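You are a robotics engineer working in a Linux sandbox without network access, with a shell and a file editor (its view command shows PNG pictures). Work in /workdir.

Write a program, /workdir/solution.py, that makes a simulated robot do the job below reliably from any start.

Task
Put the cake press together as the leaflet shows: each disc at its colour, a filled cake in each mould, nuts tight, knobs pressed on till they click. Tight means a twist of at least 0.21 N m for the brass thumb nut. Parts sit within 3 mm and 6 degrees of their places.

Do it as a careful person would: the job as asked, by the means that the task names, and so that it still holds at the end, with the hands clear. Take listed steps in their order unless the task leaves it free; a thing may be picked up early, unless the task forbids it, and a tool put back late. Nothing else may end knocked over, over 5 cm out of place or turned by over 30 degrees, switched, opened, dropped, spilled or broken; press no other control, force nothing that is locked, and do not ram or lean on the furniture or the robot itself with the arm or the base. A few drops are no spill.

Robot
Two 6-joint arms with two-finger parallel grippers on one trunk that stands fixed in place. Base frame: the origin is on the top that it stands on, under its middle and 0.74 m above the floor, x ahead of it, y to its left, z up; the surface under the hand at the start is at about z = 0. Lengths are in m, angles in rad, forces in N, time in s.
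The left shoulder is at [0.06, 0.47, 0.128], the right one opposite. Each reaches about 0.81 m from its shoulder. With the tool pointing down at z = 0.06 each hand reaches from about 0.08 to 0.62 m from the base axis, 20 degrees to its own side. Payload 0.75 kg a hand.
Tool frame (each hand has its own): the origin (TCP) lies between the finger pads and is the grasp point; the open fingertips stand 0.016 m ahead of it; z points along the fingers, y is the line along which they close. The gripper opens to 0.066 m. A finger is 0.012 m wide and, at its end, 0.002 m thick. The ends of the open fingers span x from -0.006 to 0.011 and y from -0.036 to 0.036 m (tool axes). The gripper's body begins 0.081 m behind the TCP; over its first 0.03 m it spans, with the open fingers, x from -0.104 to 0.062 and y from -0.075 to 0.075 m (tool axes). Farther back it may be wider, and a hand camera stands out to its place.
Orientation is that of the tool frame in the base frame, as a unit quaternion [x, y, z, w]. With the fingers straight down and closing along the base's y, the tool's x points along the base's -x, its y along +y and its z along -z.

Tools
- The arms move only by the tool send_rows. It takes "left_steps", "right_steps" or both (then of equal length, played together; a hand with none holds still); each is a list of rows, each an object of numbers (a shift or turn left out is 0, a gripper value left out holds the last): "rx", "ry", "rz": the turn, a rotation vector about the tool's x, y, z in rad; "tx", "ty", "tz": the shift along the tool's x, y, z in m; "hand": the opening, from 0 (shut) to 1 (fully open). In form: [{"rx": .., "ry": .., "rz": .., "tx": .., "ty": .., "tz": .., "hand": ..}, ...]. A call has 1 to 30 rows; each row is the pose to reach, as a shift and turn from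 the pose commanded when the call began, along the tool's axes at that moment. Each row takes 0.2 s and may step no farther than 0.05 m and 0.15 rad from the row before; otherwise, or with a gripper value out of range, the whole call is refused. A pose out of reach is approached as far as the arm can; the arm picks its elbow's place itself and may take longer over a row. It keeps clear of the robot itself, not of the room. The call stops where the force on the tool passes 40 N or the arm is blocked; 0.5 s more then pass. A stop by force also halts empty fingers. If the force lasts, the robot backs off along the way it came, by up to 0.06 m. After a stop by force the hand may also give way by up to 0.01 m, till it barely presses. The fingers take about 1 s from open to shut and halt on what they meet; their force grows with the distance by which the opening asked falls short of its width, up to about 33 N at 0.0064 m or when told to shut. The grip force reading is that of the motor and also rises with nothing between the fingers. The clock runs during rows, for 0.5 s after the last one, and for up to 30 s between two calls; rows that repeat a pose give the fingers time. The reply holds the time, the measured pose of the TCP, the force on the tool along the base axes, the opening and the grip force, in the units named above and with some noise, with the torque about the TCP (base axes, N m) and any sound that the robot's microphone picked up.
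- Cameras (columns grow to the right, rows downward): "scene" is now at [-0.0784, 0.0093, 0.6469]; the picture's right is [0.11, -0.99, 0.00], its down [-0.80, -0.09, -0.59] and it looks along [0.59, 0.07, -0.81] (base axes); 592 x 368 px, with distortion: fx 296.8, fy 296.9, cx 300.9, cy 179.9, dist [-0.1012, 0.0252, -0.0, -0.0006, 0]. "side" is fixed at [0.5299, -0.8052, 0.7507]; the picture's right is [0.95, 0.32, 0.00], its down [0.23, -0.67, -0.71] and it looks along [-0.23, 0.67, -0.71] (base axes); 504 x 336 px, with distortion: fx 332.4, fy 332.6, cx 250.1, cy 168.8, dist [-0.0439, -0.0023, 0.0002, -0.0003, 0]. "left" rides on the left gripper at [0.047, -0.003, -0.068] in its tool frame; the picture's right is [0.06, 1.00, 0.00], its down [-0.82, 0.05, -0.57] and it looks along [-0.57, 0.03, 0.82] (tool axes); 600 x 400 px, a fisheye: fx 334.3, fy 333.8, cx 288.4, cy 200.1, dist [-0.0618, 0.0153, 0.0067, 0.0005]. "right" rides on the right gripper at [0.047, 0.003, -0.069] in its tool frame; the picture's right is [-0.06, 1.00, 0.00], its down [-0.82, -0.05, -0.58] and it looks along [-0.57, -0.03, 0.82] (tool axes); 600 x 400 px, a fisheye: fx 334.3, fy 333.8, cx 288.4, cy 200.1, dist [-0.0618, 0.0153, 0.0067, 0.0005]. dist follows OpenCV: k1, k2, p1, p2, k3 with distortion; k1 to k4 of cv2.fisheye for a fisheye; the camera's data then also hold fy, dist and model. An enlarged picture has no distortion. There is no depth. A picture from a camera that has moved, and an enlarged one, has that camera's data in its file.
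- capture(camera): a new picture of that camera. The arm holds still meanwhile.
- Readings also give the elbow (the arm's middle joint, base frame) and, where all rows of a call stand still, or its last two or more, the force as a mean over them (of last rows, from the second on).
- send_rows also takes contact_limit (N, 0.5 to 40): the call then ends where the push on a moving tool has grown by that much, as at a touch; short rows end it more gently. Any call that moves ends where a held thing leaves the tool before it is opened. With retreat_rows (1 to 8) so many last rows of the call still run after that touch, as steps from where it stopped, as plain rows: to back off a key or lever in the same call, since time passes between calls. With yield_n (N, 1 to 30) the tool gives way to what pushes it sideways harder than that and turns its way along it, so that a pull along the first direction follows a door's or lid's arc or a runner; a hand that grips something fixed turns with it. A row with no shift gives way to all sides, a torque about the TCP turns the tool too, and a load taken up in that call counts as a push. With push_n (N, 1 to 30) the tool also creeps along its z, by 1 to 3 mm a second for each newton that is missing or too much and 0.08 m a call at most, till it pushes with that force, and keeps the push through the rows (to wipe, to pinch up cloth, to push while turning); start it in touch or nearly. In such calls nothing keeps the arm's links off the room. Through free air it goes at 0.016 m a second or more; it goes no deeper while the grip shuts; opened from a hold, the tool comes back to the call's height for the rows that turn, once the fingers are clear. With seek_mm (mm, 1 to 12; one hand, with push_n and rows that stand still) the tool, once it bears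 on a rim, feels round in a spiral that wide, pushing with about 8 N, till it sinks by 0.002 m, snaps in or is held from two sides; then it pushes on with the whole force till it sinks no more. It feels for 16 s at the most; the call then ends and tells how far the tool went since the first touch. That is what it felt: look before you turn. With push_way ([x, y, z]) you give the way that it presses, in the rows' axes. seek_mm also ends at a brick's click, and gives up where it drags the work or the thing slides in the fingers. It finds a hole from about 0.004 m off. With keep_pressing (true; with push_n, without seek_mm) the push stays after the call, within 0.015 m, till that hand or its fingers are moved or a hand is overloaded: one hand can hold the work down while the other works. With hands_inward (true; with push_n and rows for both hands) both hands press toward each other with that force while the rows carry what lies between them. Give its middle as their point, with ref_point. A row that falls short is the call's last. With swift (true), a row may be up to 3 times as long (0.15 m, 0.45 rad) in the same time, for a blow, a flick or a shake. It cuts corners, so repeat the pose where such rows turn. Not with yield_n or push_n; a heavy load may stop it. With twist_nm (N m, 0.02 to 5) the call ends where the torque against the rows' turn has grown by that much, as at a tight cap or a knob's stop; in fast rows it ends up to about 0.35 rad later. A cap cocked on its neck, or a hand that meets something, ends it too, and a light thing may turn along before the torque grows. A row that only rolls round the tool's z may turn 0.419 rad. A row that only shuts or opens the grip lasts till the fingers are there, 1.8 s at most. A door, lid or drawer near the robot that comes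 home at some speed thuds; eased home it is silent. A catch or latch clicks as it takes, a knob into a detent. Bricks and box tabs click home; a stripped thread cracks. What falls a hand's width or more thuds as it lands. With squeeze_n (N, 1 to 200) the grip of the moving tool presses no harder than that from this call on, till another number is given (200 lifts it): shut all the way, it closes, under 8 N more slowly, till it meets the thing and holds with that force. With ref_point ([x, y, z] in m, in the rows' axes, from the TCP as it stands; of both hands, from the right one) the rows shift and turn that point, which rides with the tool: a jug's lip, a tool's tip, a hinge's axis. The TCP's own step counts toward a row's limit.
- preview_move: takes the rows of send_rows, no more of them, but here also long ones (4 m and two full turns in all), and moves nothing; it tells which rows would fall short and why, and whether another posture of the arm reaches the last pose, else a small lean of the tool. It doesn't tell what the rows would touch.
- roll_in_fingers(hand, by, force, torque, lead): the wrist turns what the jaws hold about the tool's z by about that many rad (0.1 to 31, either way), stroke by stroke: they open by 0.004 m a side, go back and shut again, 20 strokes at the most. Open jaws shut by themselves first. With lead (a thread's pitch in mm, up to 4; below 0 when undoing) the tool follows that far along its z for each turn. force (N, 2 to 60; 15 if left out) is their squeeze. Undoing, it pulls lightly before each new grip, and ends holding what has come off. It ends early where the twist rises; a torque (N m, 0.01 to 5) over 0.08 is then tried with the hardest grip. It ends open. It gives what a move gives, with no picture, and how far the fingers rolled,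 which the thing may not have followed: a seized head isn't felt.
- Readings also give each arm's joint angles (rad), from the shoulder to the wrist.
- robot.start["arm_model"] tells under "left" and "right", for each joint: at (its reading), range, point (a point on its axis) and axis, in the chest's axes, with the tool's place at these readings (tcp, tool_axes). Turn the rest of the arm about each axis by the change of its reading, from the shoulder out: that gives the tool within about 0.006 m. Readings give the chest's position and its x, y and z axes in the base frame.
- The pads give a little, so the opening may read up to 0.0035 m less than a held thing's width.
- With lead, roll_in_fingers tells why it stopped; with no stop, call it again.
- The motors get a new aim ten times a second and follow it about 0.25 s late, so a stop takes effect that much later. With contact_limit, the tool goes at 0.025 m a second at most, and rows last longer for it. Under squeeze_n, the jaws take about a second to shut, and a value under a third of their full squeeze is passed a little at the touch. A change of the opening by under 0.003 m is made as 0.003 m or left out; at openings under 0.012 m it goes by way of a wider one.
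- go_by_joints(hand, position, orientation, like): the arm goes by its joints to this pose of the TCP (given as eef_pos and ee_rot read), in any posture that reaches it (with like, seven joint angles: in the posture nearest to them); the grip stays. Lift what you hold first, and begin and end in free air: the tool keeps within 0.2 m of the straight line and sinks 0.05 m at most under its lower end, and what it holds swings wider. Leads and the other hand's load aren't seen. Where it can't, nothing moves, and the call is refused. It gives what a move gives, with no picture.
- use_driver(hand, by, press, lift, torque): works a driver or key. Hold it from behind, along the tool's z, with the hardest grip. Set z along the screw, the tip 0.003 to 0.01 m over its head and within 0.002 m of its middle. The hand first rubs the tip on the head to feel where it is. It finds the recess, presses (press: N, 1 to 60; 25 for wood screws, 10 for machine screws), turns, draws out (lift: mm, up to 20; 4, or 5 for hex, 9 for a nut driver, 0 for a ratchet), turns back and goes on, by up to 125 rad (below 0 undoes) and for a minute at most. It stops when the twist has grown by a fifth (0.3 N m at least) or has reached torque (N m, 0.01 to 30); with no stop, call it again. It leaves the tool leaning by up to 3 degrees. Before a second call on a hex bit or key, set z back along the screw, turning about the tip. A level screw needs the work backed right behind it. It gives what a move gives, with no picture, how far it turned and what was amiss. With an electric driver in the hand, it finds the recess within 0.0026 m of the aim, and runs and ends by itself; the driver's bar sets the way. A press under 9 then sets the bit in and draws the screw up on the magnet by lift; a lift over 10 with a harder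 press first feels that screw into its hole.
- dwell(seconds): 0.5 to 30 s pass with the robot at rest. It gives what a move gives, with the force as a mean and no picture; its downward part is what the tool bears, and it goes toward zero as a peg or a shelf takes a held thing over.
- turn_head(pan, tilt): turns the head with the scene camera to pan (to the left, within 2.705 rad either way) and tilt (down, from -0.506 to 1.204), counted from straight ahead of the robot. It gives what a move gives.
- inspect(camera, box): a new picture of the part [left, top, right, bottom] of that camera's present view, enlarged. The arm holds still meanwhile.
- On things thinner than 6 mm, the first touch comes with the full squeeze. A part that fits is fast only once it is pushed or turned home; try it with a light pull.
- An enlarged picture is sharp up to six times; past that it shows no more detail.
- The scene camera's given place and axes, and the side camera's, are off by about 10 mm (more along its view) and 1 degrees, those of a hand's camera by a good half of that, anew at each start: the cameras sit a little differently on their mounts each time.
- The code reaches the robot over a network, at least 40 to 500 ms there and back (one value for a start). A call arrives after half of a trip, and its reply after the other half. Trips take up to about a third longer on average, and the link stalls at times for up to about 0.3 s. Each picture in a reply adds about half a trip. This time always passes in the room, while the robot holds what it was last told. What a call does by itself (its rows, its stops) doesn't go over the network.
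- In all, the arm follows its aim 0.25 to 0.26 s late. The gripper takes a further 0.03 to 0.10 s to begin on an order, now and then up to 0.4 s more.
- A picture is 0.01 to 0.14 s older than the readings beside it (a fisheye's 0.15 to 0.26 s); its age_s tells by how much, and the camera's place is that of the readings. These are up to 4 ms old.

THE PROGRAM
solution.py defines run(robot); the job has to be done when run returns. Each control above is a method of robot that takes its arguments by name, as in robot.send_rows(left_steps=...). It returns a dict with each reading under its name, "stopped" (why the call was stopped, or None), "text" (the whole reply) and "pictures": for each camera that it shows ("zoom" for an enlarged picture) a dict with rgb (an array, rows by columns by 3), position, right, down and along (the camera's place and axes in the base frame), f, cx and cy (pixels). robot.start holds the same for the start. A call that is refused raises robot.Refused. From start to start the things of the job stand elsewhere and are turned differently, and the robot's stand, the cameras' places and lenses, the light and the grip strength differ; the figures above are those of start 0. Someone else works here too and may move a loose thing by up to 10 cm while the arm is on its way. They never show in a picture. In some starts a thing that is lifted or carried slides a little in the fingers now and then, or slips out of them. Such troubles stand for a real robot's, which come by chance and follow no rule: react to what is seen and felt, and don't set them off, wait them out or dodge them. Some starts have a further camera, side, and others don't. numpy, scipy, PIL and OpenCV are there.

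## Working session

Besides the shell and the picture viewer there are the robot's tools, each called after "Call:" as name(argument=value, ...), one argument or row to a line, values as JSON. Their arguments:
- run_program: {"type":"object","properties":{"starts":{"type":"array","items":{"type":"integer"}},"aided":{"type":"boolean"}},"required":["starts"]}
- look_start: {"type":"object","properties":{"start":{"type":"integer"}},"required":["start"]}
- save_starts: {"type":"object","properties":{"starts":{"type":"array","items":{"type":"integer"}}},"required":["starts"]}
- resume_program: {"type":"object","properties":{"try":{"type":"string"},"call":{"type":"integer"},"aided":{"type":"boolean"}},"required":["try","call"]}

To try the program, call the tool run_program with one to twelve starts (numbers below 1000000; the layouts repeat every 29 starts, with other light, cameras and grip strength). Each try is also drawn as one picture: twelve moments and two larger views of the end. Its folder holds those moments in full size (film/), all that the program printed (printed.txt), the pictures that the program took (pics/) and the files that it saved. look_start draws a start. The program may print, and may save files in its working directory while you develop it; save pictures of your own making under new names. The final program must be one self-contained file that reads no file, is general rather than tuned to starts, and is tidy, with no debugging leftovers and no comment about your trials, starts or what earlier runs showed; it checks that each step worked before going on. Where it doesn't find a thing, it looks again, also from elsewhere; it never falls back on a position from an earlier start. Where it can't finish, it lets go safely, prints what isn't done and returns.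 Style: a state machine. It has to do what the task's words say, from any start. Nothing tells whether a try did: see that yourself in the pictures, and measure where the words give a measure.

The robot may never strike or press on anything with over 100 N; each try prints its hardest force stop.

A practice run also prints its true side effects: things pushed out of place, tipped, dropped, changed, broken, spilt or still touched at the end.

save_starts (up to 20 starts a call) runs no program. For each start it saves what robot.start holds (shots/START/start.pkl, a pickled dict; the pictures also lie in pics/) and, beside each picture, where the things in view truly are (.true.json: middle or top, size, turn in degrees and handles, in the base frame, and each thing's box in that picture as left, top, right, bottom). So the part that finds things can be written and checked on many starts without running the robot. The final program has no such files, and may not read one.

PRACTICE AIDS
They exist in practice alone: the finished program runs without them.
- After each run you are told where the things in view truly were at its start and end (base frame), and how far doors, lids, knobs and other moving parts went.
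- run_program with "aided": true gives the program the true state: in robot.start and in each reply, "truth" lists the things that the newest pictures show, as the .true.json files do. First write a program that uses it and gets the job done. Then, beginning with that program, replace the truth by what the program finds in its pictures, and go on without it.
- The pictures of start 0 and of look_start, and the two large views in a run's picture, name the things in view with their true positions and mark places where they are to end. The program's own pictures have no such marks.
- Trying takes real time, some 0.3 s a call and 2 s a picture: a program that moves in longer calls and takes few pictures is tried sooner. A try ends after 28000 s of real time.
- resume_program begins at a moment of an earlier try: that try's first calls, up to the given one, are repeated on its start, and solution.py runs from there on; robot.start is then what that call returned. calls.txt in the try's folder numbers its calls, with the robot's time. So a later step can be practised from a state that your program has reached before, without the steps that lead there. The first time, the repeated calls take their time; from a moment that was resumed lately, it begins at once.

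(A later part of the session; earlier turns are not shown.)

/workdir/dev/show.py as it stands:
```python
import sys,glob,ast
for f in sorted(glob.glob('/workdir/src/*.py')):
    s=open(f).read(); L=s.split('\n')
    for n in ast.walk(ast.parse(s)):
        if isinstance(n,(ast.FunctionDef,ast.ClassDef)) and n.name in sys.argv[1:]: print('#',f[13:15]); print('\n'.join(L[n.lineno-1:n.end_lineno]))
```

Call:
run_program(
  starts=[229,230,231,232,233,234,235,236,237,238,239,240],
)

```text
start 229: the program ran to its end; ended at 1999 s after 1080 calls; force stops 0; side effects: none; picture: runs/098_start229/film.png
truly, at the start (base frame, m): red pattern disc middle [0.415, 0.262, 0.007], turned -28.0 degrees; tall ring mould middle [0.294, 0.369, 0.025], turned 10.0 degrees; filled cake middle [0.225, -0.411, 0.017], turned -91.0 degrees; plunger middle [0.284, -0.292, 0.057], turned 113.0 degrees; yellow pattern disc middle [0.391, 0.105, 0.007], turned -47.0 degrees; tall ring mould middle [0.404, 0.423, 0.025], turned 60.0 degrees; filled cake middle [0.3, -0.413, 0.017], turned -21.0 degrees; plunger middle [0.362, -0.137, 0.057], turned -54.0 degrees; green pattern disc middle [0.304, 0.253, 0.007], turned -61.0 degrees; tall ring mould middle [0.605, 0.257, 0.025], turned 80.0 degrees; filled cake middle [0.375, -0.414, 0.017], turned 49.0 degrees; plunger middle [0.491, -0.319, 0.057], turned -167.0 degrees; guide bar middle [0.137, -0.016, 0.006], turned -97.0 degrees; black knob middle [0.057, 0.152, 0.014], turned -65.0 degrees; black knob middle [0.126, 0.209, 0.014], turned -71.0 degrees; black knob middle [0.111, 0.315, 0.014], turned -169.0 degrees
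truly, at the end (base frame, m): red pattern disc middle [0.251, 0.047, 0.023], turned 93.0 degrees; tall ring mould middle [0.25, -0.035, 0.041], turned -38.0 degrees; filled cake middle [0.25, -0.035, 0.043], turned -40.0 degrees; plunger middle [0.25, -0.035, 0.113], turned 145.0 degrees; yellow pattern disc middle [0.25, -0.035, 0.023], turned -68.0 degrees; tall ring mould middle [0.25, 0.046, 0.041], turned 10.0 degrees; filled cake middle [0.251, -0.117, 0.043], turned 28.0 degrees; plunger middle [0.25, -0.116, 0.113], turned -43.0 degrees; green pattern disc middle [0.251, -0.117, 0.023], turned -89.0 degrees; tall ring mould middle [0.25, -0.117, 0.041], turned -179.0 degrees; filled cake middle [0.25, 0.047, 0.043], turned 170.0 degrees; plunger middle [0.25, 0.045, 0.113], turned -117.0 degrees; guide bar middle [0.25, -0.036, 0.108], turned -90.0 degrees; black knob middle [0.25, 0.045, 0.171], turned 15.0 degrees; black knob middle [0.25, -0.035, 0.171], turned -131.0 degrees; black knob middle [0.25, -0.116, 0.171], turned 122.0 degrees

start 230: the program ran to its end; ended at 2379 s after 1209 calls; force stops 0; side effects: none; picture: runs/098_start230/film.png
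truly, at the start (base frame, m): red pattern disc middle [0.4, 0.198, 0.007], turned 122.0 degrees; tall ring mould middle [0.244, 0.334, 0.025], turned 77.0 degrees; filled cake middle [0.299, -0.475, 0.017], turned -74.0 degrees; plunger middle [0.446, -0.07, 0.057], turned -35.0 degrees; yellow pattern disc middle [0.588, 0.208, 0.007], turned 124.0 degrees; tall ring mould middle [0.403, 0.4, 0.025], turned 118.0 degrees; filled cake middle [0.371, -0.454, 0.017], turned -4.0 degrees; plunger middle [0.403, -0.203, 0.057], turned -41.0 degrees; green pattern disc middle [0.306, 0.248, 0.007], turned 150.0 degrees; tall ring mould middle [0.532, 0.353, 0.025], turned 138.0 degrees; filled cake middle [0.443, -0.434, 0.017], turned 66.0 degrees; plunger middle [0.403, -0.316, 0.057], turned 8.0 degrees; guide bar middle [0.185, -0.004, 0.006], turned -105.0 degrees; black knob middle [0.091, 0.166, 0.014], turned -89.0 degrees; black knob middle [0.233, 0.214, 0.014], turned -74.0 degrees; black knob middle [0.135, 0.3, 0.014], turned -56.0 degrees
truly, at the end (base frame, m): red pattern disc middle [0.299, 0.048, 0.023], turned 113.0 degrees; tall ring mould middle [0.3, -0.033, 0.041], turned -95.0 degrees; filled cake middle [0.3, 0.048, 0.043], turned -1.0 degrees; plunger middle [0.3, -0.034, 0.113], turned -21.0 degrees; yellow pattern disc middle [0.3, -0.034, 0.023], turned 89.0 degrees; tall ring mould middle [0.299, 0.046, 0.041], turned 68.0 degrees; filled cake middle [0.301, -0.035, 0.043], turned 48.0 degrees; plunger middle [0.3, 0.046, 0.113], turned -20.0 degrees; green pattern disc middle [0.301, -0.117, 0.023], turned -61.0 degrees; tall ring mould middle [0.3, -0.117, 0.041], turned 45.0 degrees; filled cake middle [0.301, -0.118, 0.043],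 turned 118.0 degrees; plunger middle [0.3, -0.117, 0.113], turned -138.0 degrees; guide bar middle [0.301, -0.035, 0.108], turned -90.0 degrees; black knob middle [0.3, 0.046, 0.171], turned -38.0 degrees; black knob middle [0.3, -0.117, 0.171], turned 175.0 degrees; black knob middle [0.3, -0.034, 0.171], turned -112.0 degrees
Setback in CARRY: the right arm was stopped: stopped in row 12 (right hand): the held thing left the tool; the commanded pose is now the measured one
Setback in CARRY: the right arm was stopped: stopped in row 9 (right hand): the held thing left the tool; the commanded pose is now the measured one

start 231: the program ran to its end; ended at 2501 s after 1182 calls; force stops 0; side effects: none; picture: runs/098_start231/film.png
truly, at the start (base frame, m): red pattern disc middle [0.385, 0.167, 0.007], turned -112.0 degrees; tall ring mould middle [0.343, 0.411, 0.025], turned -59.0 degrees; filled cake middle [0.244, -0.43, 0.017], turned -101.0 degrees; plunger middle [0.398, 0.015, 0.057], turned 34.0 degrees; yellow pattern disc middle [0.478, 0.215, 0.007], turned -89.0 degrees; tall ring mould middle [0.379, 0.302, 0.025], turned -85.0 degrees; filled cake middle [0.318, -0.444, 0.017], turned -31.0 degrees; plunger middle [0.604, -0.352, 0.057], turned 80.0 degrees; green pattern disc middle [0.179, 0.091, 0.007], turned -85.0 degrees; tall ring mould middle [0.587, 0.336, 0.025], turned 165.0 degrees; filled cake middle [0.392, -0.458, 0.017], turned 39.0 degrees; plunger middle [0.4, -0.259, 0.057], turned 153.0 degrees; guide bar middle [0.109, 0.053, 0.006], turned 94.0 degrees; black knob middle [0.286, 0.189, 0.014], turned -59.0 degrees; black knob middle [0.297, 0.249, 0.014], turned -97.0 degrees; black knob middle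 [0.06, 0.336, 0.014], turned -74.0 degrees
truly, at the end (base frame, m): red pattern disc middle [0.3, 0.046, 0.023], turned -125.0 degrees; tall ring mould middle [0.3, 0.046, 0.041], turned -110.0 degrees; filled cake middle [0.3, -0.035, 0.043], turned -52.0 degrees; plunger middle [0.3, 0.047, 0.113], turned 27.0 degrees; tall ring mould middle [0.299, -0.035, 0.041], turned -115.0 degrees; filled cake middle [0.3, -0.118, 0.043], turned 7.0 degrees; plunger middle [0.3, -0.117, 0.113], turned 121.0 degrees; green pattern disc middle [0.301, -0.117, 0.023], turned 145.0 degrees; tall ring mould middle [0.3, -0.117, 0.041], turned 85.0 degrees; filled cake middle [0.3, 0.046, 0.043], turned 90.0 degrees; plunger middle [0.299, -0.035, 0.113], turned -173.0 degrees; guide bar middle [0.3, -0.036, 0.108], turned 90.0 degrees; black knob middle [0.299, -0.035, 0.171], turned 112.0 degrees; black knob middle [0.3, 0.047, 0.171], turned -88.0 degrees; black knob middle [0.3, -0.117, 0.171], turned -122.0 degrees; brass thumb nut middle [0.3, 0.103, 0.123], turned 4.0 degrees
Setback in APPROACH: the mould is not where it was

start 232: the program ran to its end; ended at 2387 s after 1204 calls; force stops 0; side effects: none; picture: runs/098_start232/film.png
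truly, at the start (base frame, m): red pattern disc middle [0.432, 0.083, 0.007], turned -97.0 degrees; tall ring mould middle [0.248, 0.365, 0.025], turned -105.0 degrees; filled cake middle [0.334, -0.429, 0.017], turned -94.0 degrees; plunger middle [0.3, -0.319, 0.057], turned 101.0 degrees; yellow pattern disc middle [0.472, 0.236, 0.007], turned 8.0 degrees; tall ring mould middle [0.451, 0.395, 0.025], turned 86.0 degrees; filled cake middle [0.409, -0.434, 0.017], turned -24.0 degrees; plunger middle [0.435, -0.232, 0.057], turned 94.0 degrees; green pattern disc middle [0.28, 0.243, 0.007], turned -75.0 degrees; tall ring mould middle [0.483, 0.315, 0.025], turned -84.0 degrees; filled cake middle [0.484, -0.439, 0.017], turned 46.0 degrees; plunger middle [0.429, -0.101, 0.057], turned -151.0 degrees; guide bar middle [0.208, -0.035, 0.006], turned -90.0 degrees; black knob middle [0.194, 0.19, 0.014], turned -74.0 degrees; black knob middle [0.121, 0.198, 0.014], turned 167.0 degrees; black knob middle [0.171, 0.265, 0.014], turned -103.0 degrees
truly, at the end (base frame, m): red pattern disc middle [0.3, 0.047, 0.023], turned 42.0 degrees; tall ring mould middle [0.301, -0.117, 0.041], turned -174.0 degrees; filled cake middle [0.301, 0.047, 0.043], turned -49.0 degrees; plunger middle [0.3, 0.046, 0.113], turned 132.0 degrees; yellow pattern disc middle [0.299, -0.035, 0.023], turned 141.0 degrees; tall ring mould middle [0.299, -0.034, 0.041], turned -115.0 degrees; filled cake middle [0.3, -0.117, 0.043], turned 30.0 degrees; plunger middle [0.3, -0.035, 0.113], turned 124.0 degrees; green pattern disc middle [0.3, -0.117, 0.023], turned -126.0 degrees; tall ring mould middle [0.3, 0.046, 0.041], turned -123.0 degrees; filled cake middle [0.3, -0.036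, 0.043], turned 110.0 degrees; plunger middle [0.3, -0.117, 0.113], turned -144.0 degrees; guide bar middle [0.299, -0.035, 0.108], turned -90.0 degrees; black knob middle [0.3, -0.117, 0.171], turned -145.0 degrees; black knob middle [0.3, -0.035, 0.171], turned 116.0 degrees; black knob middle [0.3, 0.046, 0.171], turned -74.0 degrees
Setback in GRASP: the left arm was stopped: stopped in row 6 (left hand): the held thing left the tool; the commanded pose is now the measured one

start 233: the program ran to its end; ended at 2301 s after 1080 calls; force stops 0; side effects: none; picture: runs/098_start233/film.png
truly, at the start (base frame, m): red pattern disc middle [0.44, 0.087, 0.007], turned -108.0 degrees; tall ring mould middle [0.314, 0.372, 0.025], turned -97.0 degrees; filled cake middle [0.279, -0.364, 0.017], turned -85.0 degrees; plunger middle [0.428, -0.189, 0.057], turned 39.0 degrees; yellow pattern disc middle [0.459, 0.282, 0.007], turned -58.0 degrees; tall ring mould middle [0.399, 0.373, 0.025], turned 87.0 degrees; filled cake middle [0.353, -0.358, 0.017], turned -15.0 degrees; plunger middle [0.137, -0.091, 0.057], turned -99.0 degrees; green pattern disc middle [0.372, 0.281, 0.007], turned -112.0 degrees; tall ring mould middle [0.59, 0.286, 0.025], turned -105.0 degrees; filled cake middle [0.428, -0.351, 0.017], turned 55.0 degrees; plunger middle [0.539, -0.326, 0.057], turned -134.0 degrees; guide bar middle [0.208, 0.03, 0.006], turned -90.0 degrees; black knob middle [0.112, 0.168, 0.014], turned -59.0 degrees; black knob middle [0.214, 0.274, 0.014], turned -115.0 degrees; black knob middle [0.098, 0.343, 0.014], turned 29.0 degrees
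truly, at the end (base frame, m): tall ring mould middle [0.299, 0.097, 0.041], turned -140.0 degrees; filled cake middle [0.3, 0.016, 0.043], turned -56.0 degrees; plunger middle [0.299, 0.015, 0.113], turned 147.0 degrees; yellow pattern disc middle [0.3, 0.016, 0.023], turned -103.0 degrees; tall ring mould middle [0.3, 0.015, 0.041], turned 46.0 degrees; filled cake middle [0.3, 0.097, 0.043], turned 29.0 degrees; plunger middle [0.299, 0.096, 0.113], turned -78.0 degrees; green pattern disc middle [0.3, -0.068, 0.023], turned -164.0 degrees; tall ring mould middle [0.299, -0.067, 0.041], turned -76.0 degrees; filled cake middle [0.3, -0.068, 0.043], turned 103.0 degrees; plunger middle [0.299, -0.066, 0.113], turned -94.0 degrees; guide bar middle [0.3, 0.015, 0.108], turned -90.0 degrees; black knob middle [0.299, 0.096, 0.171], turned -9.0 degrees; black knob middle [0.299, 0.015, 0.171], turned -114.0 degrees; black knob middle [0.299, -0.066, 0.171], turned -20.0 degrees; brass thumb nut middle [0.3, 0.153, 0.123], turned -172.0 degrees

start 234: the program ran to its end; ended at 2176 s after 1095 calls; force stops 0; side effects: none; picture: runs/098_start234/film.png
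truly, at the start (base frame, m): red pattern disc middle [0.385, 0.237, 0.007], turned -86.0 degrees; tall ring mould middle [0.316, 0.391, 0.025], turned 176.0 degrees; filled cake middle [0.403, -0.272, 0.017], turned -87.0 degrees; plunger middle [0.009, -0.125, 0.057], turned 107.0 degrees; yellow pattern disc middle [0.388, 0.31, 0.007], turned 180.0 degrees; tall ring mould middle [0.472, 0.357, 0.025], turned 179.0 degrees; filled cake middle [0.478, -0.269, 0.017], turned -17.0 degrees; plunger middle [0.417, 0.116, 0.057], turned 123.0 degrees; green pattern disc middle [0.3, 0.317, 0.007], turned -84.0 degrees; tall ring mould middle [0.579, 0.461, 0.025], turned -28.0 degrees; filled cake middle [0.553, -0.265, 0.017], turned 53.0 degrees; plunger middle [0.403, -0.012, 0.057], turned -63.0 degrees; guide bar middle [0.127, 0.039, 0.006], turned -73.0 degrees; black knob middle [0.127, 0.26, 0.014], turned -76.0 degrees; black knob middle [0.215, 0.276, 0.014], turned -95.0 degrees; black knob middle [0.06, 0.345, 0.014], turned 86.0 degrees
truly, at the end (base frame, m): red pattern disc middle [0.3, 0.147, 0.023], turned -103.0 degrees; tall ring mould middle [0.3, 0.064, 0.041], turned 136.0 degrees; filled cake middle [0.3, 0.147, 0.043], turned -45.0 degrees; plunger middle [0.3, 0.064, 0.113], turned 117.0 degrees; yellow pattern disc middle [0.3, 0.065, 0.023], turned 136.0 degrees; tall ring mould middle [0.3, -0.018, 0.041], turned 142.0 degrees; filled cake middle [0.299, -0.018, 0.043], turned -6.0 degrees; plunger middle [0.301, 0.147, 0.113], turned 114.0 degrees; green pattern disc middle [0.299, -0.017, 0.023], turned 141.0 degrees; tall ring mould middle [0.3, 0.147, 0.041], turned -88.0 degrees; filled cake middle [0.301, 0.064, 0.043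], turned 100.0 degrees; plunger middle [0.299, -0.019, 0.113], turned -51.0 degrees; guide bar middle [0.3, 0.065, 0.108], turned -90.0 degrees; black knob middle [0.301, 0.147, 0.171], turned -30.0 degrees; black knob middle [0.3, 0.064, 0.171], turned -56.0 degrees; black knob middle [0.299, -0.018, 0.171], turned -125.0 degrees
Setback in APPROACH: the knob is not where it was

start 235: the program ran to its end; ended at 2256 s after 1161 calls; force stops 0; side effects: none; picture: runs/098_start235/film.png
truly, at the start (base frame, m): red pattern disc middle [0.367, 0.238, 0.007], turned -98.0 degrees; tall ring mould middle [0.27, 0.36, 0.025], turned 88.0 degrees; filled cake middle [0.329, -0.391, 0.017], turned -100.0 degrees; plunger middle [0.12, 0.042, 0.057], turned 84.0 degrees; yellow pattern disc middle [0.398, 0.12, 0.007], turned 101.0 degrees; tall ring mould middle [0.386, 0.349, 0.025], turned -37.0 degrees; filled cake middle [0.403, -0.403, 0.017], turned -30.0 degrees; plunger middle [0.131, -0.143, 0.057], turned 51.0 degrees; green pattern disc middle [0.231, 0.243, 0.007], turned -79.0 degrees; tall ring mould middle [0.456, 0.259, 0.025], turned 93.0 degrees; filled cake middle [0.477, -0.416, 0.017], turned 40.0 degrees; plunger middle [0.445, -0.08, 0.057], turned 21.0 degrees; guide bar middle [0.208, 0.027, 0.006], turned -90.0 degrees; black knob middle [0.117, 0.135, 0.014], turned -9.0 degrees; black knob middle [0.087, 0.239, 0.014], turned 152.0 degrees; black knob middle [0.174, 0.345, 0.014], turned 65.0 degrees
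truly, at the end (base frame, m): red pattern disc middle [0.3, 0.048, 0.023], turned 23.0 degrees; tall ring mould middle [0.3, -0.117, 0.041], turned 15.0 degrees; filled cake middle [0.301, -0.117, 0.043], turned -60.0 degrees; plunger middle [0.3, 0.047, 0.113], turned 105.0 degrees; yellow pattern disc middle [0.299, -0.035, 0.023], turned 83.0 degrees; tall ring mould middle [0.3, 0.047, 0.041], turned -77.0 degrees; filled cake middle [0.3, 0.047, 0.043], turned 36.0 degrees; plunger middle [0.3, -0.035, 0.113], turned 29.0 degrees; green pattern disc middle [0.301, -0.117, 0.023], turned -150.0 degrees; tall ring mould middle [0.3, -0.035, 0.041], turned 173.0 degrees; filled cake middle [0.3, -0.035, 0.043], turned 89.0 degrees; plunger middle [0.299, -0.117, 0.113], turned -114.0 degrees; guide bar middle [0.3, -0.036, 0.108], turned -90.0 degrees; black knob middle [0.3, 0.047, 0.171], turned 42.0 degrees; black knob middle [0.3, -0.035, 0.171], turned 102.0 degrees; black knob middle [0.299, -0.117, 0.171], turned -37.0 degrees

start 236: the program ran to its end; ended at 2366 s after 1240 calls; force stops 0; side effects: none; picture: runs/098_start236/film.png
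truly, at the start (base frame, m): red pattern disc middle [0.406, 0.193, 0.007], turned -88.0 degrees; tall ring mould middle [0.26, 0.318, 0.025], turned 111.0 degrees; filled cake middle [0.328, -0.425, 0.017], turned -97.0 degrees; plunger middle [0.347, -0.314, 0.057], turned -105.0 degrees; yellow pattern disc middle [0.494, 0.27, 0.007], turned -44.0 degrees; tall ring mould middle [0.373, 0.302, 0.025], turned -90.0 degrees; filled cake middle [0.402, -0.434, 0.017], turned -27.0 degrees; plunger middle [0.098, -0.295, 0.057], turned -3.0 degrees; green pattern disc middle [0.295, 0.173, 0.007], turned -105.0 degrees; tall ring mould middle [0.374, 0.424, 0.025], turned 74.0 degrees; filled cake middle [0.477, -0.442, 0.017], turned 43.0 degrees; plunger middle [0.394, -0.177, 0.057], turned -150.0 degrees; guide bar middle [0.188, -0.047, 0.006], turned 86.0 degrees; black knob middle [0.225, 0.225, 0.014], turned -110.0 degrees; black knob middle [0.123, 0.179, 0.014], turned 96.0 degrees; black knob middle [0.038, 0.295, 0.014], turned -23.0 degrees
truly, at the end (base frame, m): red pattern disc middle [0.3, 0.047, 0.023], turned 45.0 degrees; tall ring mould middle [0.3, -0.117, 0.041], turned 30.0 degrees; filled cake middle [0.3, 0.048, 0.043], turned -43.0 degrees; plunger middle [0.301, -0.117, 0.113], turned -73.0 degrees; yellow pattern disc middle [0.301, -0.035, 0.023], turned -87.0 degrees; tall ring mould middle [0.3, 0.046, 0.041], turned -120.0 degrees; filled cake middle [0.3, -0.118, 0.043], turned 29.0 degrees; plunger middle [0.3, -0.035, 0.113], turned -20.0 degrees; green pattern disc middle [0.299, -0.117, 0.023], turned -119.0 degrees; tall ring mould middle [0.3, -0.035, 0.041], turned -117.0 degrees; filled cake middle [0.301, -0.034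, 0.043], turned 102.0 degrees; plunger middle [0.3, 0.046, 0.113], turned -121.0 degrees; guide bar middle [0.3, -0.035, 0.108], turned 90.0 degrees; black knob middle [0.301, -0.117, 0.171], turned -169.0 degrees; black knob middle [0.3, 0.046, 0.171], turned 144.0 degrees; black knob middle [0.3, -0.035, 0.171], turned -48.0 degrees
Setback in CARRY: the bar is not in the fingers as it was
Setback in CARRY: the bar is not in the fingers as it was
Setback in CARRY: the left arm was stopped: stopped in row 7 (left hand): the held thing left the tool; the commanded pose is now the measured one

start 237: the program ran to its end; ended at 2854 s after 1359 calls; force stops 0; side effects: none; picture: runs/098_start237/film.png
truly, at the start (base frame, m): red pattern disc middle [0.385, 0.216, 0.007], turned 173.0 degrees; tall ring mould middle [0.263, 0.308, 0.025], turned 121.0 degrees; filled cake middle [0.349, -0.413, 0.017], turned -87.0 degrees; plunger middle [0.095, -0.19, 0.057], turned 13.0 degrees; yellow pattern disc middle [0.469, 0.24, 0.007], turned -80.0 degrees; tall ring mould middle [0.331, 0.405, 0.025], turned 165.0 degrees; filled cake middle [0.424, -0.409, 0.017], turned -17.0 degrees; plunger middle [0.367, -0.285, 0.057], turned 107.0 degrees; green pattern disc middle [0.301, 0.217, 0.007], turned -64.0 degrees; tall ring mould middle [0.588, 0.261, 0.025], turned -142.0 degrees; filled cake middle [0.499, -0.406, 0.017], turned 53.0 degrees; plunger middle [0.417, -0.063, 0.057], turned 83.0 degrees; guide bar middle [0.196, -0.035, 0.006], turned -92.0 degrees; black knob middle [0.128, 0.156, 0.014], turned 171.0 degrees; black knob middle [0.14, 0.084, 0.014], turned 18.0 degrees; black knob middle [0.098, 0.225, 0.014],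 turned 165.0 degrees
truly, at the end (base frame, m): red pattern disc middle [0.3, 0.048, 0.023], turned 162.0 degrees; tall ring mould middle [0.3, 0.047, 0.041], turned 101.0 degrees; filled cake middle [0.3, -0.117, 0.043], turned -38.0 degrees; plunger middle [0.3, -0.117, 0.113], turned -5.0 degrees; yellow pattern disc middle [0.301, -0.035, 0.023], turned -132.0 degrees; tall ring mould middle [0.3, -0.035, 0.041], turned 122.0 degrees; filled cake middle [0.3, 0.048, 0.043], turned -108.0 degrees; plunger middle [0.3, -0.035, 0.113], turned 136.0 degrees; green pattern disc middle [0.3, -0.116, 0.023], turned 57.0 degrees; tall ring mould middle [0.3, -0.116, 0.041], turned -65.0 degrees; filled cake middle [0.301, -0.036, 0.043], turned 96.0 degrees; plunger middle [0.3, 0.047, 0.113], turned 103.0 degrees; guide bar middle [0.3, -0.036, 0.108], turned -90.0 degrees; black knob middle [0.3, -0.117, 0.171], turned 113.0 degrees; black knob middle [0.3, 0.047, 0.171], turned 66.0 degrees; black knob middle [0.3, -0.035, 0.171], turned 114.0 degrees
Setback in CARRY: the left arm was stopped: stopped in row 13 (left hand): the held thing left the tool; the commanded pose is now the measured one
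Setback in CARRY: the right arm was stopped: stopped in row 10 (right hand): the held thing left the tool; the commanded pose is now the measured one
Setback in CARRY: the right arm was stopped: stopped in row 11 (right hand): the held thing left the tool; the commanded pose is now the measured one
Setback in CARRY: the right arm was stopped: stopped in row 5 (right hand): the held thing left the tool; the commanded pose is now the measured one

start 238: the program ran to its end; ended at 2177 s after 1159 calls; force stops 0; side effects: none; picture: runs/098_start238/film.png
truly, at the start (base frame, m): red pattern disc middle [0.384, 0.263, 0.007], turned -73.0 degrees; tall ring mould middle [0.257, 0.416, 0.025], turned -167.0 degrees; filled cake middle [0.245, -0.415, 0.017], turned -100.0 degrees; plunger middle [0.285, -0.272, 0.057], turned -168.0 degrees; yellow pattern disc middle [0.445, 0.042, 0.007], turned 171.0 degrees; tall ring mould middle [0.385, 0.349, 0.025], turned -94.0 degrees; filled cake middle [0.319, -0.429, 0.017], turned -30.0 degrees; plunger middle [0.397, -0.247, 0.057], turned -56.0 degrees; green pattern disc middle [0.259, 0.267, 0.007], turned 93.0 degrees; tall ring mould middle [0.392, 0.451, 0.025], turned 168.0 degrees; filled cake middle [0.393, -0.442, 0.017], turned 40.0 degrees; plunger middle [0.536, -0.334, 0.057], turned -53.0 degrees; guide bar middle [0.139, -0.041, 0.006], turned 101.0 degrees; black knob middle [0.233, 0.198, 0.014], turned 57.0 degrees; black knob middle [0.06, 0.154, 0.014], turned 13.0 degrees; black knob middle [0.141, 0.246, 0.014], turned -7.0 degrees
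truly, at the end (base frame, m): red pattern disc middle [0.3, 0.047, 0.023], turned -87.0 degrees; tall ring mould middle [0.3, -0.117, 0.041], turned 124.0 degrees; filled cake middle [0.301, -0.034, 0.043], turned -61.0 degrees; plunger middle [0.299, 0.046, 0.113], turned -137.0 degrees; tall ring mould middle [0.3, 0.047, 0.041], turned -133.0 degrees; filled cake middle [0.3, 0.047, 0.043], turned 18.0 degrees; plunger middle [0.3, -0.036, 0.113], turned -29.0 degrees; green pattern disc middle [0.3, -0.117, 0.023], turned 42.0 degrees; tall ring mould middle [0.3, -0.036, 0.041], turned -42.0 degrees; filled cake middle [0.3, -0.119, 0.043], turned 92.0 degrees; plunger middle [0.3, -0.116, 0.113], turned -12.0 degrees; guide bar middle [0.3, -0.035, 0.108], turned -90.0 degrees; black knob middle [0.3, -0.116, 0.171], turned 6.0 degrees; black knob middle [0.3, -0.036, 0.171], turned -28.0 degrees; black knob middle [0.299, 0.046, 0.171], turned 29.0 degrees; brass thumb nut middle [0.3, 0.103, 0.125], turned -134.0 degrees
Setback in APPROACH: the bar is not where it was
Setback in APPROACH: the bar is not where it was
Setback in APPROACH: the bar is not where it was

start 239: the program ran to its end; ended at 2115 s after 1088 calls; force stops 0; side effects: none; picture: runs/098_start239/film.png
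truly, at the start (base frame, m): red pattern disc middle [0.42, 0.161, 0.007], turned -82.0 degrees; tall ring mould middle [0.221, 0.359, 0.025], turned 50.0 degrees; filled cake middle [0.259, -0.338, 0.017], turned -98.0 degrees; plunger middle [0.149, -0.215, 0.057], turned 6.0 degrees; yellow pattern disc middle [0.371, 0.249, 0.007], turned -110.0 degrees; tall ring mould middle [0.225, 0.466, 0.025], turned -52.0 degrees; filled cake middle [0.333, -0.348, 0.017], turned -28.0 degrees; plunger middle [0.375, -0.185, 0.057], turned -31.0 degrees; green pattern disc middle [0.28, 0.27, 0.007], turned 75.0 degrees; tall ring mould middle [0.346, 0.376, 0.025], turned -64.0 degrees; filled cake middle [0.408, -0.359, 0.017], turned 42.0 degrees; plunger middle [0.376, 0.025, 0.057], turned 179.0 degrees; guide bar middle [0.125, 0.063, 0.006], turned -100.0 degrees; black knob middle [0.186, 0.257, 0.014], turned 99.0 degrees; black knob middle [0.129, 0.29, 0.014], turned -92.0 degrees; black knob middle [0.005, 0.245, 0.014], turned 14.0 degrees
truly, at the end (base frame, m): red pattern disc middle [0.25, 0.096, 0.023], turned 52.0 degrees; tall ring mould middle [0.25, -0.068, 0.041], turned 20.0 degrees; filled cake middle [0.25, 0.015, 0.043], turned -52.0 degrees; plunger middle [0.25, 0.017, 0.113], turned 6.0 degrees; yellow pattern disc middle [0.25, 0.016, 0.023], turned -142.0 degrees; tall ring mould middle [0.25, 0.097, 0.041], turned -113.0 degrees; filled cake middle [0.25, -0.068, 0.043], turned 6.0 degrees; plunger middle [0.25, -0.068, 0.113], turned -11.0 degrees; green pattern disc middle [0.249, -0.067, 0.023], turned 54.0 degrees; tall ring mould middle [0.25, 0.016, 0.041], turned -115.0 degrees; filled cake middle [0.25, 0.097, 0.043],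 turned 96.0 degrees; plunger middle [0.249, 0.097, 0.113], turned -177.0 degrees; guide bar middle [0.25, 0.015, 0.108], turned -90.0 degrees; black knob middle [0.25, -0.068, 0.171], turned 38.0 degrees; black knob middle [0.249, 0.097, 0.171], turned -31.0 degrees; black knob middle [0.25, 0.017, 0.171], turned 114.0 degrees

start 240: the program ran to its end; ended at 2312 s after 1208 calls; force stops 0; side effects: none; picture: runs/098_start240/film.png
truly, at the start (base frame, m): red pattern disc middle [0.319, 0.132, 0.007], turned -167.0 degrees; tall ring mould middle [0.308, 0.271, 0.025], turned -81.0 degrees; filled cake middle [0.291, -0.516, 0.017], turned -70.0 degrees; plunger middle [0.366, -0.193, 0.057], turned -22.0 degrees; yellow pattern disc middle [0.433, 0.174, 0.007], turned 123.0 degrees; tall ring mould middle [0.303, 0.359, 0.025], turned -177.0 degrees; filled cake middle [0.361, -0.49, 0.017], turned 0.0 degrees; plunger middle [0.21, -0.343, 0.057], turned -74.0 degrees; green pattern disc middle [0.221, 0.205, 0.007], turned -116.0 degrees; tall ring mould middle [0.467, 0.295, 0.025], turned -83.0 degrees; filled cake middle [0.431, -0.464, 0.017], turned 70.0 degrees; plunger middle [0.363, -0.09, 0.057], turned 152.0 degrees; guide bar middle [0.145, -0.099, 0.006], turned -96.0 degrees; black knob middle [0.106, 0.154, 0.014], turned 50.0 degrees; black knob middle [0.115, 0.232, 0.014], turned 18.0 degrees; black knob middle [0.189, 0.282, 0.014], turned -79.0 degrees
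truly, at the end (base frame, m): red pattern disc middle [0.25, -0.002, 0.023], turned -28.0 degrees; tall ring mould middle [0.25, -0.167, 0.041], turned -51.0 degrees; filled cake middle [0.251, -0.001, 0.043], turned 11.0 degrees; plunger middle [0.251, -0.166, 0.113], turned -5.0 degrees; yellow pattern disc middle [0.25, -0.086, 0.023], turned 89.0 degrees; tall ring mould middle [0.25, -0.086, 0.041], turned 132.0 degrees; filled cake middle [0.249, -0.167, 0.043], turned 56.0 degrees; plunger middle [0.249, -0.002, 0.113], turned -45.0 degrees; green pattern disc middle [0.25, -0.166, 0.023], turned 128.0 degrees; tall ring mould middle [0.25, -0.002, 0.041], turned -121.0 degrees; filled cake middle [0.25, -0.086, 0.043], turned 136.0 degrees; plunger middle [0.251, -0.086, 0.113], turned 161.0 degrees; guide bar middle [0.25, -0.085, 0.108], turned -90.0 degrees; black knob middle [0.249, -0.002, 0.171], turned -177.0 degrees; black knob middle [0.251, -0.086, 0.171], turned -43.0 degrees; black knob middle [0.251, -0.166, 0.171], turned 177.0 degrees
```

```bash
cd /workdir && ls runs/098_start238 && cat runs/098_start238/printed.txt && awk '{print $1,$2,$4}' runs/098_start238/calls.txt | sed -n 760,1000p | awk '{printf "%s:%s:%s ", $1,$2,substr($3,1,4)} END{print ""}'; head -3 runs/098_start238/calls.txt; ls runs/098_start238/pics | wc -l; cd dev; python show.py nut_on_stud roll regrip_nut
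```

```text
calls.txt
film
film.png
pics
printed.txt
solution.py
Setback in APPROACH: the bar is not where it was
Setback in APPROACH: the bar is not where it was
Setback in APPROACH: the bar is not where it was
760:1430.6:send 761:1431.6:send 762:1432.5:send 763:1433.5:send 764:1434.5:send 765:1435.5:send 766:1436.5:send 767:1437.5:send 768:1438.5:send 769:1439.5:send 770:1440.5:send 771:1441.5:send 772:1442.5:send 773:1443.5:send 774:1444.4:send 775:1445.4:send 776:1446.4:send 777:1447.4:send 778:1448.4:send 779:1449.6:send 780:1451.8:send 781:1451.9:capt 782:1453.2:go_b 783:1458.7:send 784:1464.1:send 785:1465.0:send 786:1465.8:go_b 787:1471.1:send 788:1476.1:send 789:1476.2:capt 790:1478.8:send 791:1478.8:capt 792:1481.4:send 793:1483.0:send 794:1485.2:send 795:1485.3:capt 796:1486.5:go_b 797:1490.8:send 798:1490.8:capt 799:1492.0:go_b 800:1496.5:send 801:1496.5:capt 802:1497.8:go_b 803:1499.8:send 804:1499.9:capt 805:1502.0:send 806:1503.5:send 807:1505.0:send 808:1506.4:send 809:1506.5:capt 810:1508.7:send 811:1508.8:capt 812:1510.4:send 813:1512.6:send 814:1513.6:send 815:1515.8:send 816:1515.9:capt 817:1518.2:send 818:1520.6:send 819:1525.4:send 820:1527.0:send 821:1530.6:send 822:1530.7:capt 823:1532.8:send 824:1537.3:send 825:1538.5:send 826:1542.2:send 827:1542.2:capt 828:1543.8:send 829:1545.8:send 830:1550.6:send 831:1552.2:send 832:1555.8:send 833:1555.9:capt 834:1558.4:send 835:1562.4:send 836:1563.6:send 837:1567.2:send 838:1567.3:capt 839:1568.8:send 840:1571.2:send 841:1575.2:send 842:1576.4:send 843:1580.1:send 844:1580.2:capt 845:1582.0:send 846:1593.4:send 847:1594.6:send 848:1597.4:send 849:1597.5:capt 850:1599.2:send 851:1608.2:send 852:1609.0:go_b 853:1610.2:send 854:1613.0:send 855:1613.0:capt 856:1614.8:send 857:1616.0:send 858:1617.6:send 859:1618.6:send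 860:1619.6:send 861:1620.6:send 862:1621.5:send 863:1622.5:send 864:1623.5:send 865:1624.5:send 866:1625.5:send 867:1626.5:send 868:1627.5:send 869:1628.5:send 870:1629.5:send 871:1630.6:send 872:1631.6:send 873:1632.6:send 874:1633.5:send 875:1634.5:send 876:1635.5:send 877:1636.7:send 878:1638.9:send 879:1639.0:capt 880:1642.0:go_b 881:1648.5:send 882:1654.9:send 883:1656.1:send 884:1656.9:go_b 885:1662.2:send 886:1666.8:send 887:1666.9:capt 888:1669.2:send 889:1669.3:capt 890:1671.7:send 891:1673.5:send 892:1675.7:send 893:1676.5:go_b 894:1681.3:send 895:1686.5:send 896:1687.7:send 897:1688.5:go_b 898:1693.8:send 899:1698.6:send 900:1700.5:send 901:1702.3:send 902:1703.9:send 903:1705.1:send 904:1706.3:send 905:1707.1:send 906:1708.9:send 907:1709.0:capt 908:1710.0:go_b 909:1711.2:send 910:1711.3:capt 911:1712.3:go_b 912:1718.0:send 913:1718.1:capt 914:1719.1:go_b 915:1722.7:send 916:1722.8:capt 917:1724.7:send 918:1724.8:capt 919:1727.1:send 920:1729.1:send 921:1731.7:send 922:1731.8:capt 923:1733.4:send 924:1735.0:send 925:1736.8:send 926:1738.0:send 927:1739.1:send 928:1740.3:send 929:1741.7:send 930:1742.9:send 931:1745.1:send 932:1746.5:send 933:1747.9:send 934:1749.3:send 935:1749.4:capt 936:1750.5:send 937:1751.3:go_b 938:1756.0:send 939:1760.8:send 940:1761.6:go_b 941:1763.6:send 942:1764.4:go_b 943:1769.5:send 944:1774.8:send 945:1788.8:send 946:1789.6:go_b 947:1794.8:send 948:1799.5:send 949:1799.5:capt 950:1801.9:send 951:1802.0:capt 952:1804.5:send 953:1806.2:send 954:1808.2:send 955:1808.3:capt 956:1809.2:go_b 957:1811.9:send 958:1812.0:capt 959:1813.0:go_b 960:1817.6:send 961:1817.7:capt 962:1818.6:go_b 963:1820.9:send 964:1820.9:capt 965:1823.2:send 966:1824.6:send 967:1826.7:send 968:1828.9:send 969:1829.0:capt 970:1832.1:go_b 971:1837.6:send 972:1842.8:send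 973:1844.0:send 974:1844.8:go_b 975:1850.1:send 976:1855.3:send 977:1855.4:capt 978:1857.5:send 979:1857.6:capt 980:1860.0:send 981:1861.6:send 982:1863.2:send 983:1865.0:send 984:1865.8:go_b 985:1871.1:send 986:1876.3:send 987:1877.5:send 988:1878.3:go_b 989:1883.6:send 990:1888.5:send 991:1890.3:send 992:1892.1:send 993:1893.5:send 994:1894.7:send 995:1895.9:send 996:1896.7:send 997:1898.5:send 998:1898.5:capt 999:1899.5:go_b 1000:1900.8:send 
1 1.9 s go_by_joints
2 3.9 s go_by_joints
3 5.0 s turn_head
548
# 35
def nut_on_stud(nut, seat, view):
    """The nut on the stud of that seat, where the view shows it: straight, unless it clearly hangs askew."""
    nut = replace(nut, frame=upright(*seat[:2, 3], nut.place[2]))
    shifts, tilts = span(0.001, 0.001), span(0.56, 0.07)
    straight = nut_by_lobes(nut, view, (0.001, 0.001, 0.01, 0, 0), x=shifts, y=shifts, z=span(0.005, 0.001))
    if straight.match > SURE:
        return straight
    askew = nut_by_lobes(nut, view, (0.003, 0.003, 0.01, 0.3, 0.3), x=2 * shifts, y=2 * shifts, z=3 * shifts,
                         rx=tilts, ry=tilts)
    return askew if askew.tilt > COCKED and askew.match > straight.match + 0.08 else straight
# 40
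    def roll(self, angle, step, sink=0.0, **options):
        """Turns the last joint by the angle, a step in each row, while the tool sinks."""
        joints, count = self.joints, int(abs(angle) / step) + 1
        turns = self.joints_for(shifted(self.tool, -sink * UP)) - joints
        turns[5] = angle
        sense = np.sign(turns) * (np.abs(turns) > LEAST_TURN)
        return self.send([self.aim(joints + turns * (row + 1) / count, sense) for row in range(count)],
                         swift=True, **options)
# 70
    def regrip_nut(self, forward=0.0):
        """Lets go of the nut, rolls the wrist back and centres on it. Returns its height over its seat."""
        arm, nut, seat = self.arm, self.transfer.part, self.transfer.goal
        arm.open(NUT.width + 0.01)
        arm.roll(arm.limits[0, 5] + 0.03 - arm.joints[5], 0.4)
        seen = nut_on_stud(nut, seat, arm.look())
        if seen.match < 0.45:
            nut.match = 0
            raise Setback("the nut is not seen on its stud")
        nut.frame = seen.frame
        if nut.tilt > COCKED:
            raise Setback("the nut hangs askew on its stud")
        arm.settle(upright(*nut.place, yaw_of(arm.tool) + np.pi) @ upright(forward, 0) @ Grip(NUT).tool, 0.8 * MM, 3)
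        return nut.place[2] - seat[2, 3]
```

```bash
cd /workdir && awk '{print $1,$2,$4}' runs/098_start238/calls.txt | sed -n 680,782p | awk '{printf "%s:%s:%s ", $1,$2,substr($3,1,4)} END{print ""}'; ls runs/098_start238/pics | grep png | tr '\n' ' ' | cut -c1-6000 | tail -c 2600; echo; cat runs/098_start238/pics/$(ls runs/098_start238/pics | grep json | sed -n 200p); cat dev/mont.py
```

```text
680:1257.2:send 681:1257.3:capt 682:1259.3:go_b 683:1264.6:send 684:1269.9:send 685:1271.2:send 686:1272.0:go_b 687:1277.3:send 688:1282.5:send 689:1282.6:capt 690:1284.8:send 691:1286.2:send 692:1286.3:capt 693:1288.2:send 694:1289.6:send 695:1291.0:send 696:1292.8:send 697:1294.6:send 698:1294.7:capt 699:1296.0:go_b 700:1299.6:send 701:1299.7:capt 702:1301.0:go_b 703:1304.8:send 704:1304.9:capt 705:1306.2:go_b 706:1308.6:send 707:1308.7:capt 708:1310.8:send 709:1310.9:capt 710:1312.9:send 711:1313.0:capt 712:1315.4:send 713:1317.6:send 714:1318.5:send 715:1320.7:send 716:1320.8:capt 717:1323.2:send 718:1325.4:send 719:1331.4:send 720:1333.0:send 721:1336.7:send 722:1336.7:capt 723:1339.3:send 724:1343.4:send 725:1345.4:send 726:1349.0:send 727:1349.1:capt 728:1351.4:send 729:1357.5:send 730:1359.2:send 731:1362.8:send 732:1362.8:capt 733:1365.0:send 734:1369.0:send 735:1371.0:send 736:1374.6:send 737:1374.7:capt 738:1377.0:send 739:1380.6:send 740:1381.8:send 741:1385.4:send 742:1385.5:capt 743:1387.3:send 744:1388.7:send 745:1390.2:send 746:1402.1:send 747:1404.1:send 748:1407.1:send 749:1407.2:capt 750:1409.3:send 751:1418.0:send 752:1418.8:go_b 753:1420.8:send 754:1423.5:send 755:1423.5:capt 756:1425.2:send 757:1426.6:send 758:1428.0:send 759:1429.6:send 760:1430.6:send 761:1431.6:send 762:1432.5:send 763:1433.5:send 764:1434.5:send 765:1435.5:send 766:1436.5:send 767:1437.5:send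 768:1438.5:send 769:1439.5:send 770:1440.5:send 771:1441.5:send 772:1442.5:send 773:1443.5:send 774:1444.4:send 775:1445.4:send 776:1446.4:send 777:1447.4:send 778:1448.4:send 779:1449.6:send 780:1451.8:send 781:1451.9:capt 782:1453.2:go_b 
ng 123_left.png 128_left.png 131_left.png 134_left.png 138_left.png 140_left.png 144_left.png 149_left.png 151_left.png 156_left.png 159_left.png 162_left.png 166_left.png 171_left.png 181_right.png 183_right.png 187_right.png 190_right.png 195_right.png 200_right.png 205_right.png 209_right.png 217_left.png 219_left.png 224_left.png 227_left.png 230_left.png 233_left.png 239_left.png 247_left.png 252_left.png 254_left.png 258_left.png 261_left.png 266_left.png 269_left.png 275_left.png 289_left.png 295_left.png 297_left.png 302_left.png 305_left.png 308_left.png 311_left.png 317_left.png 326_right.png 328_right.png 332_right.png 335_right.png 338_right.png 341_right.png 344_right.png 354_right.png 358_right.png 360_right.png 369_right.png 372_right.png 375_right.png 378_right.png 383_right.png 399_left.png 417_left.png 425_right.png 427_right.png 431_right.png 434_right.png 437_right.png 440_right.png 445_right.png 454_right.png 471_right.png 476_right.png 478_right.png 482_right.png 485_right.png 488_right.png 491_right.png 493_right.png 502_right.png 519_right.png 523_right.png 526_right.png 530_right.png 533_right.png 536_right.png 539_right.png 543_right.png 551_right.png 556_right.png 558_right.png 563_right.png 566_right.png 569_right.png 572_right.png 575_right.png 582_right.png 586_right.png 588_right.png 593_right.png 596_right.png 599_right.png 602_right.png 605_right.png 614_right.png 618_right.png 625_zoom.png 626_zoom.png 627_zoom.png 628_zoom.png 629_zoom.png 630_zoom.png 631_zoom.png 632_zoom.png 633_zoom.png 638_right.png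 644_zoom.png 645_zoom.png 646_zoom.png 647_zoom.png 648_zoom.png 649_zoom.png 650_zoom.png 651_zoom.png 652_zoom.png 658_right.png 664_zoom.png 665_zoom.png 666_zoom.png 667_zoom.png 668_zoom.png 669_zoom.png 670_zoom.png 671_zoom.png 672_zoom.png 677_right.png 679_right.png 684_right.png 687_right.png 692_right.png 695_right.png 701_right.png 710_right.png 715_right.png 717_right.png 723_right.png 726_right.png 729_right.png 732_right.png 737_right.png 745_left.png 748_left.png 755_left.png 758_left.png 761_left.png 764_left.png 766_left.png 768_left.png 773_left.png 779_left.png 784_left.png 789_left.png 795_left.png 800_left.png 807_left.png 813_left.png 840_left.png 848_right.png 850_right.png 854_right.png 857_right.png 860_right.png 863_right.png 868_right.png 870_right.png 876_right.png 882_right.png 887_right.png 893_right.png 898_right.png 904_right.png 910_right.png 916_right.png 940_right.png 948_left.png 950_left.png 969_left.png 972_left.png 975_left.png 978_left.png 980_left.png 984_left.png 997_left.png 

{"position": [-0.0894, -0.0001, 0.6352], "right": [-0.0014, -1.0, 0.0], "down": [-0.8874, 0.0013, -0.461], "along": [0.461, -0.0007, -0.8874], "f": 741.6, "cx": 797.7, "cy": -126.1, "age_s": 0.047}import sys,glob,cv2,numpy as np
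run=sorted(glob.glob('/workdir/runs/%s*'%sys.argv[1]))[0]
ims=[]
for n in sys.argv[2:]:
    f=glob.glob(run+'/pics/%03d_*.png'%int(n))[0]; im=cv2.resize(cv2.imread(f),(600,400)); cv2.putText(im,n,(5,20),0,.6,(0,255,255),2); ims.append(im)
c=3 if len(ims)>4 else 2
while len(ims)%c: ims.append(0*ims[0])
cv2.imwrite('/workdir/view/a.png',np.vstack([np.hstack(ims[i:i+c]) for i in range(0,len(ims),c)]))
```

```bash
cd /workdir/dev && python mont.py 098_start238 779 795 800 807 813 840 904 916 940; grep -h "thumb nut" /workdir/runs/*/printed.txt | head -3; python - <<'E'
import glob,re
for f in sorted(glob.glob('/workdir/runs/080_start18[1-3]/*')): print(f)
E
```

```text
(no output)
```

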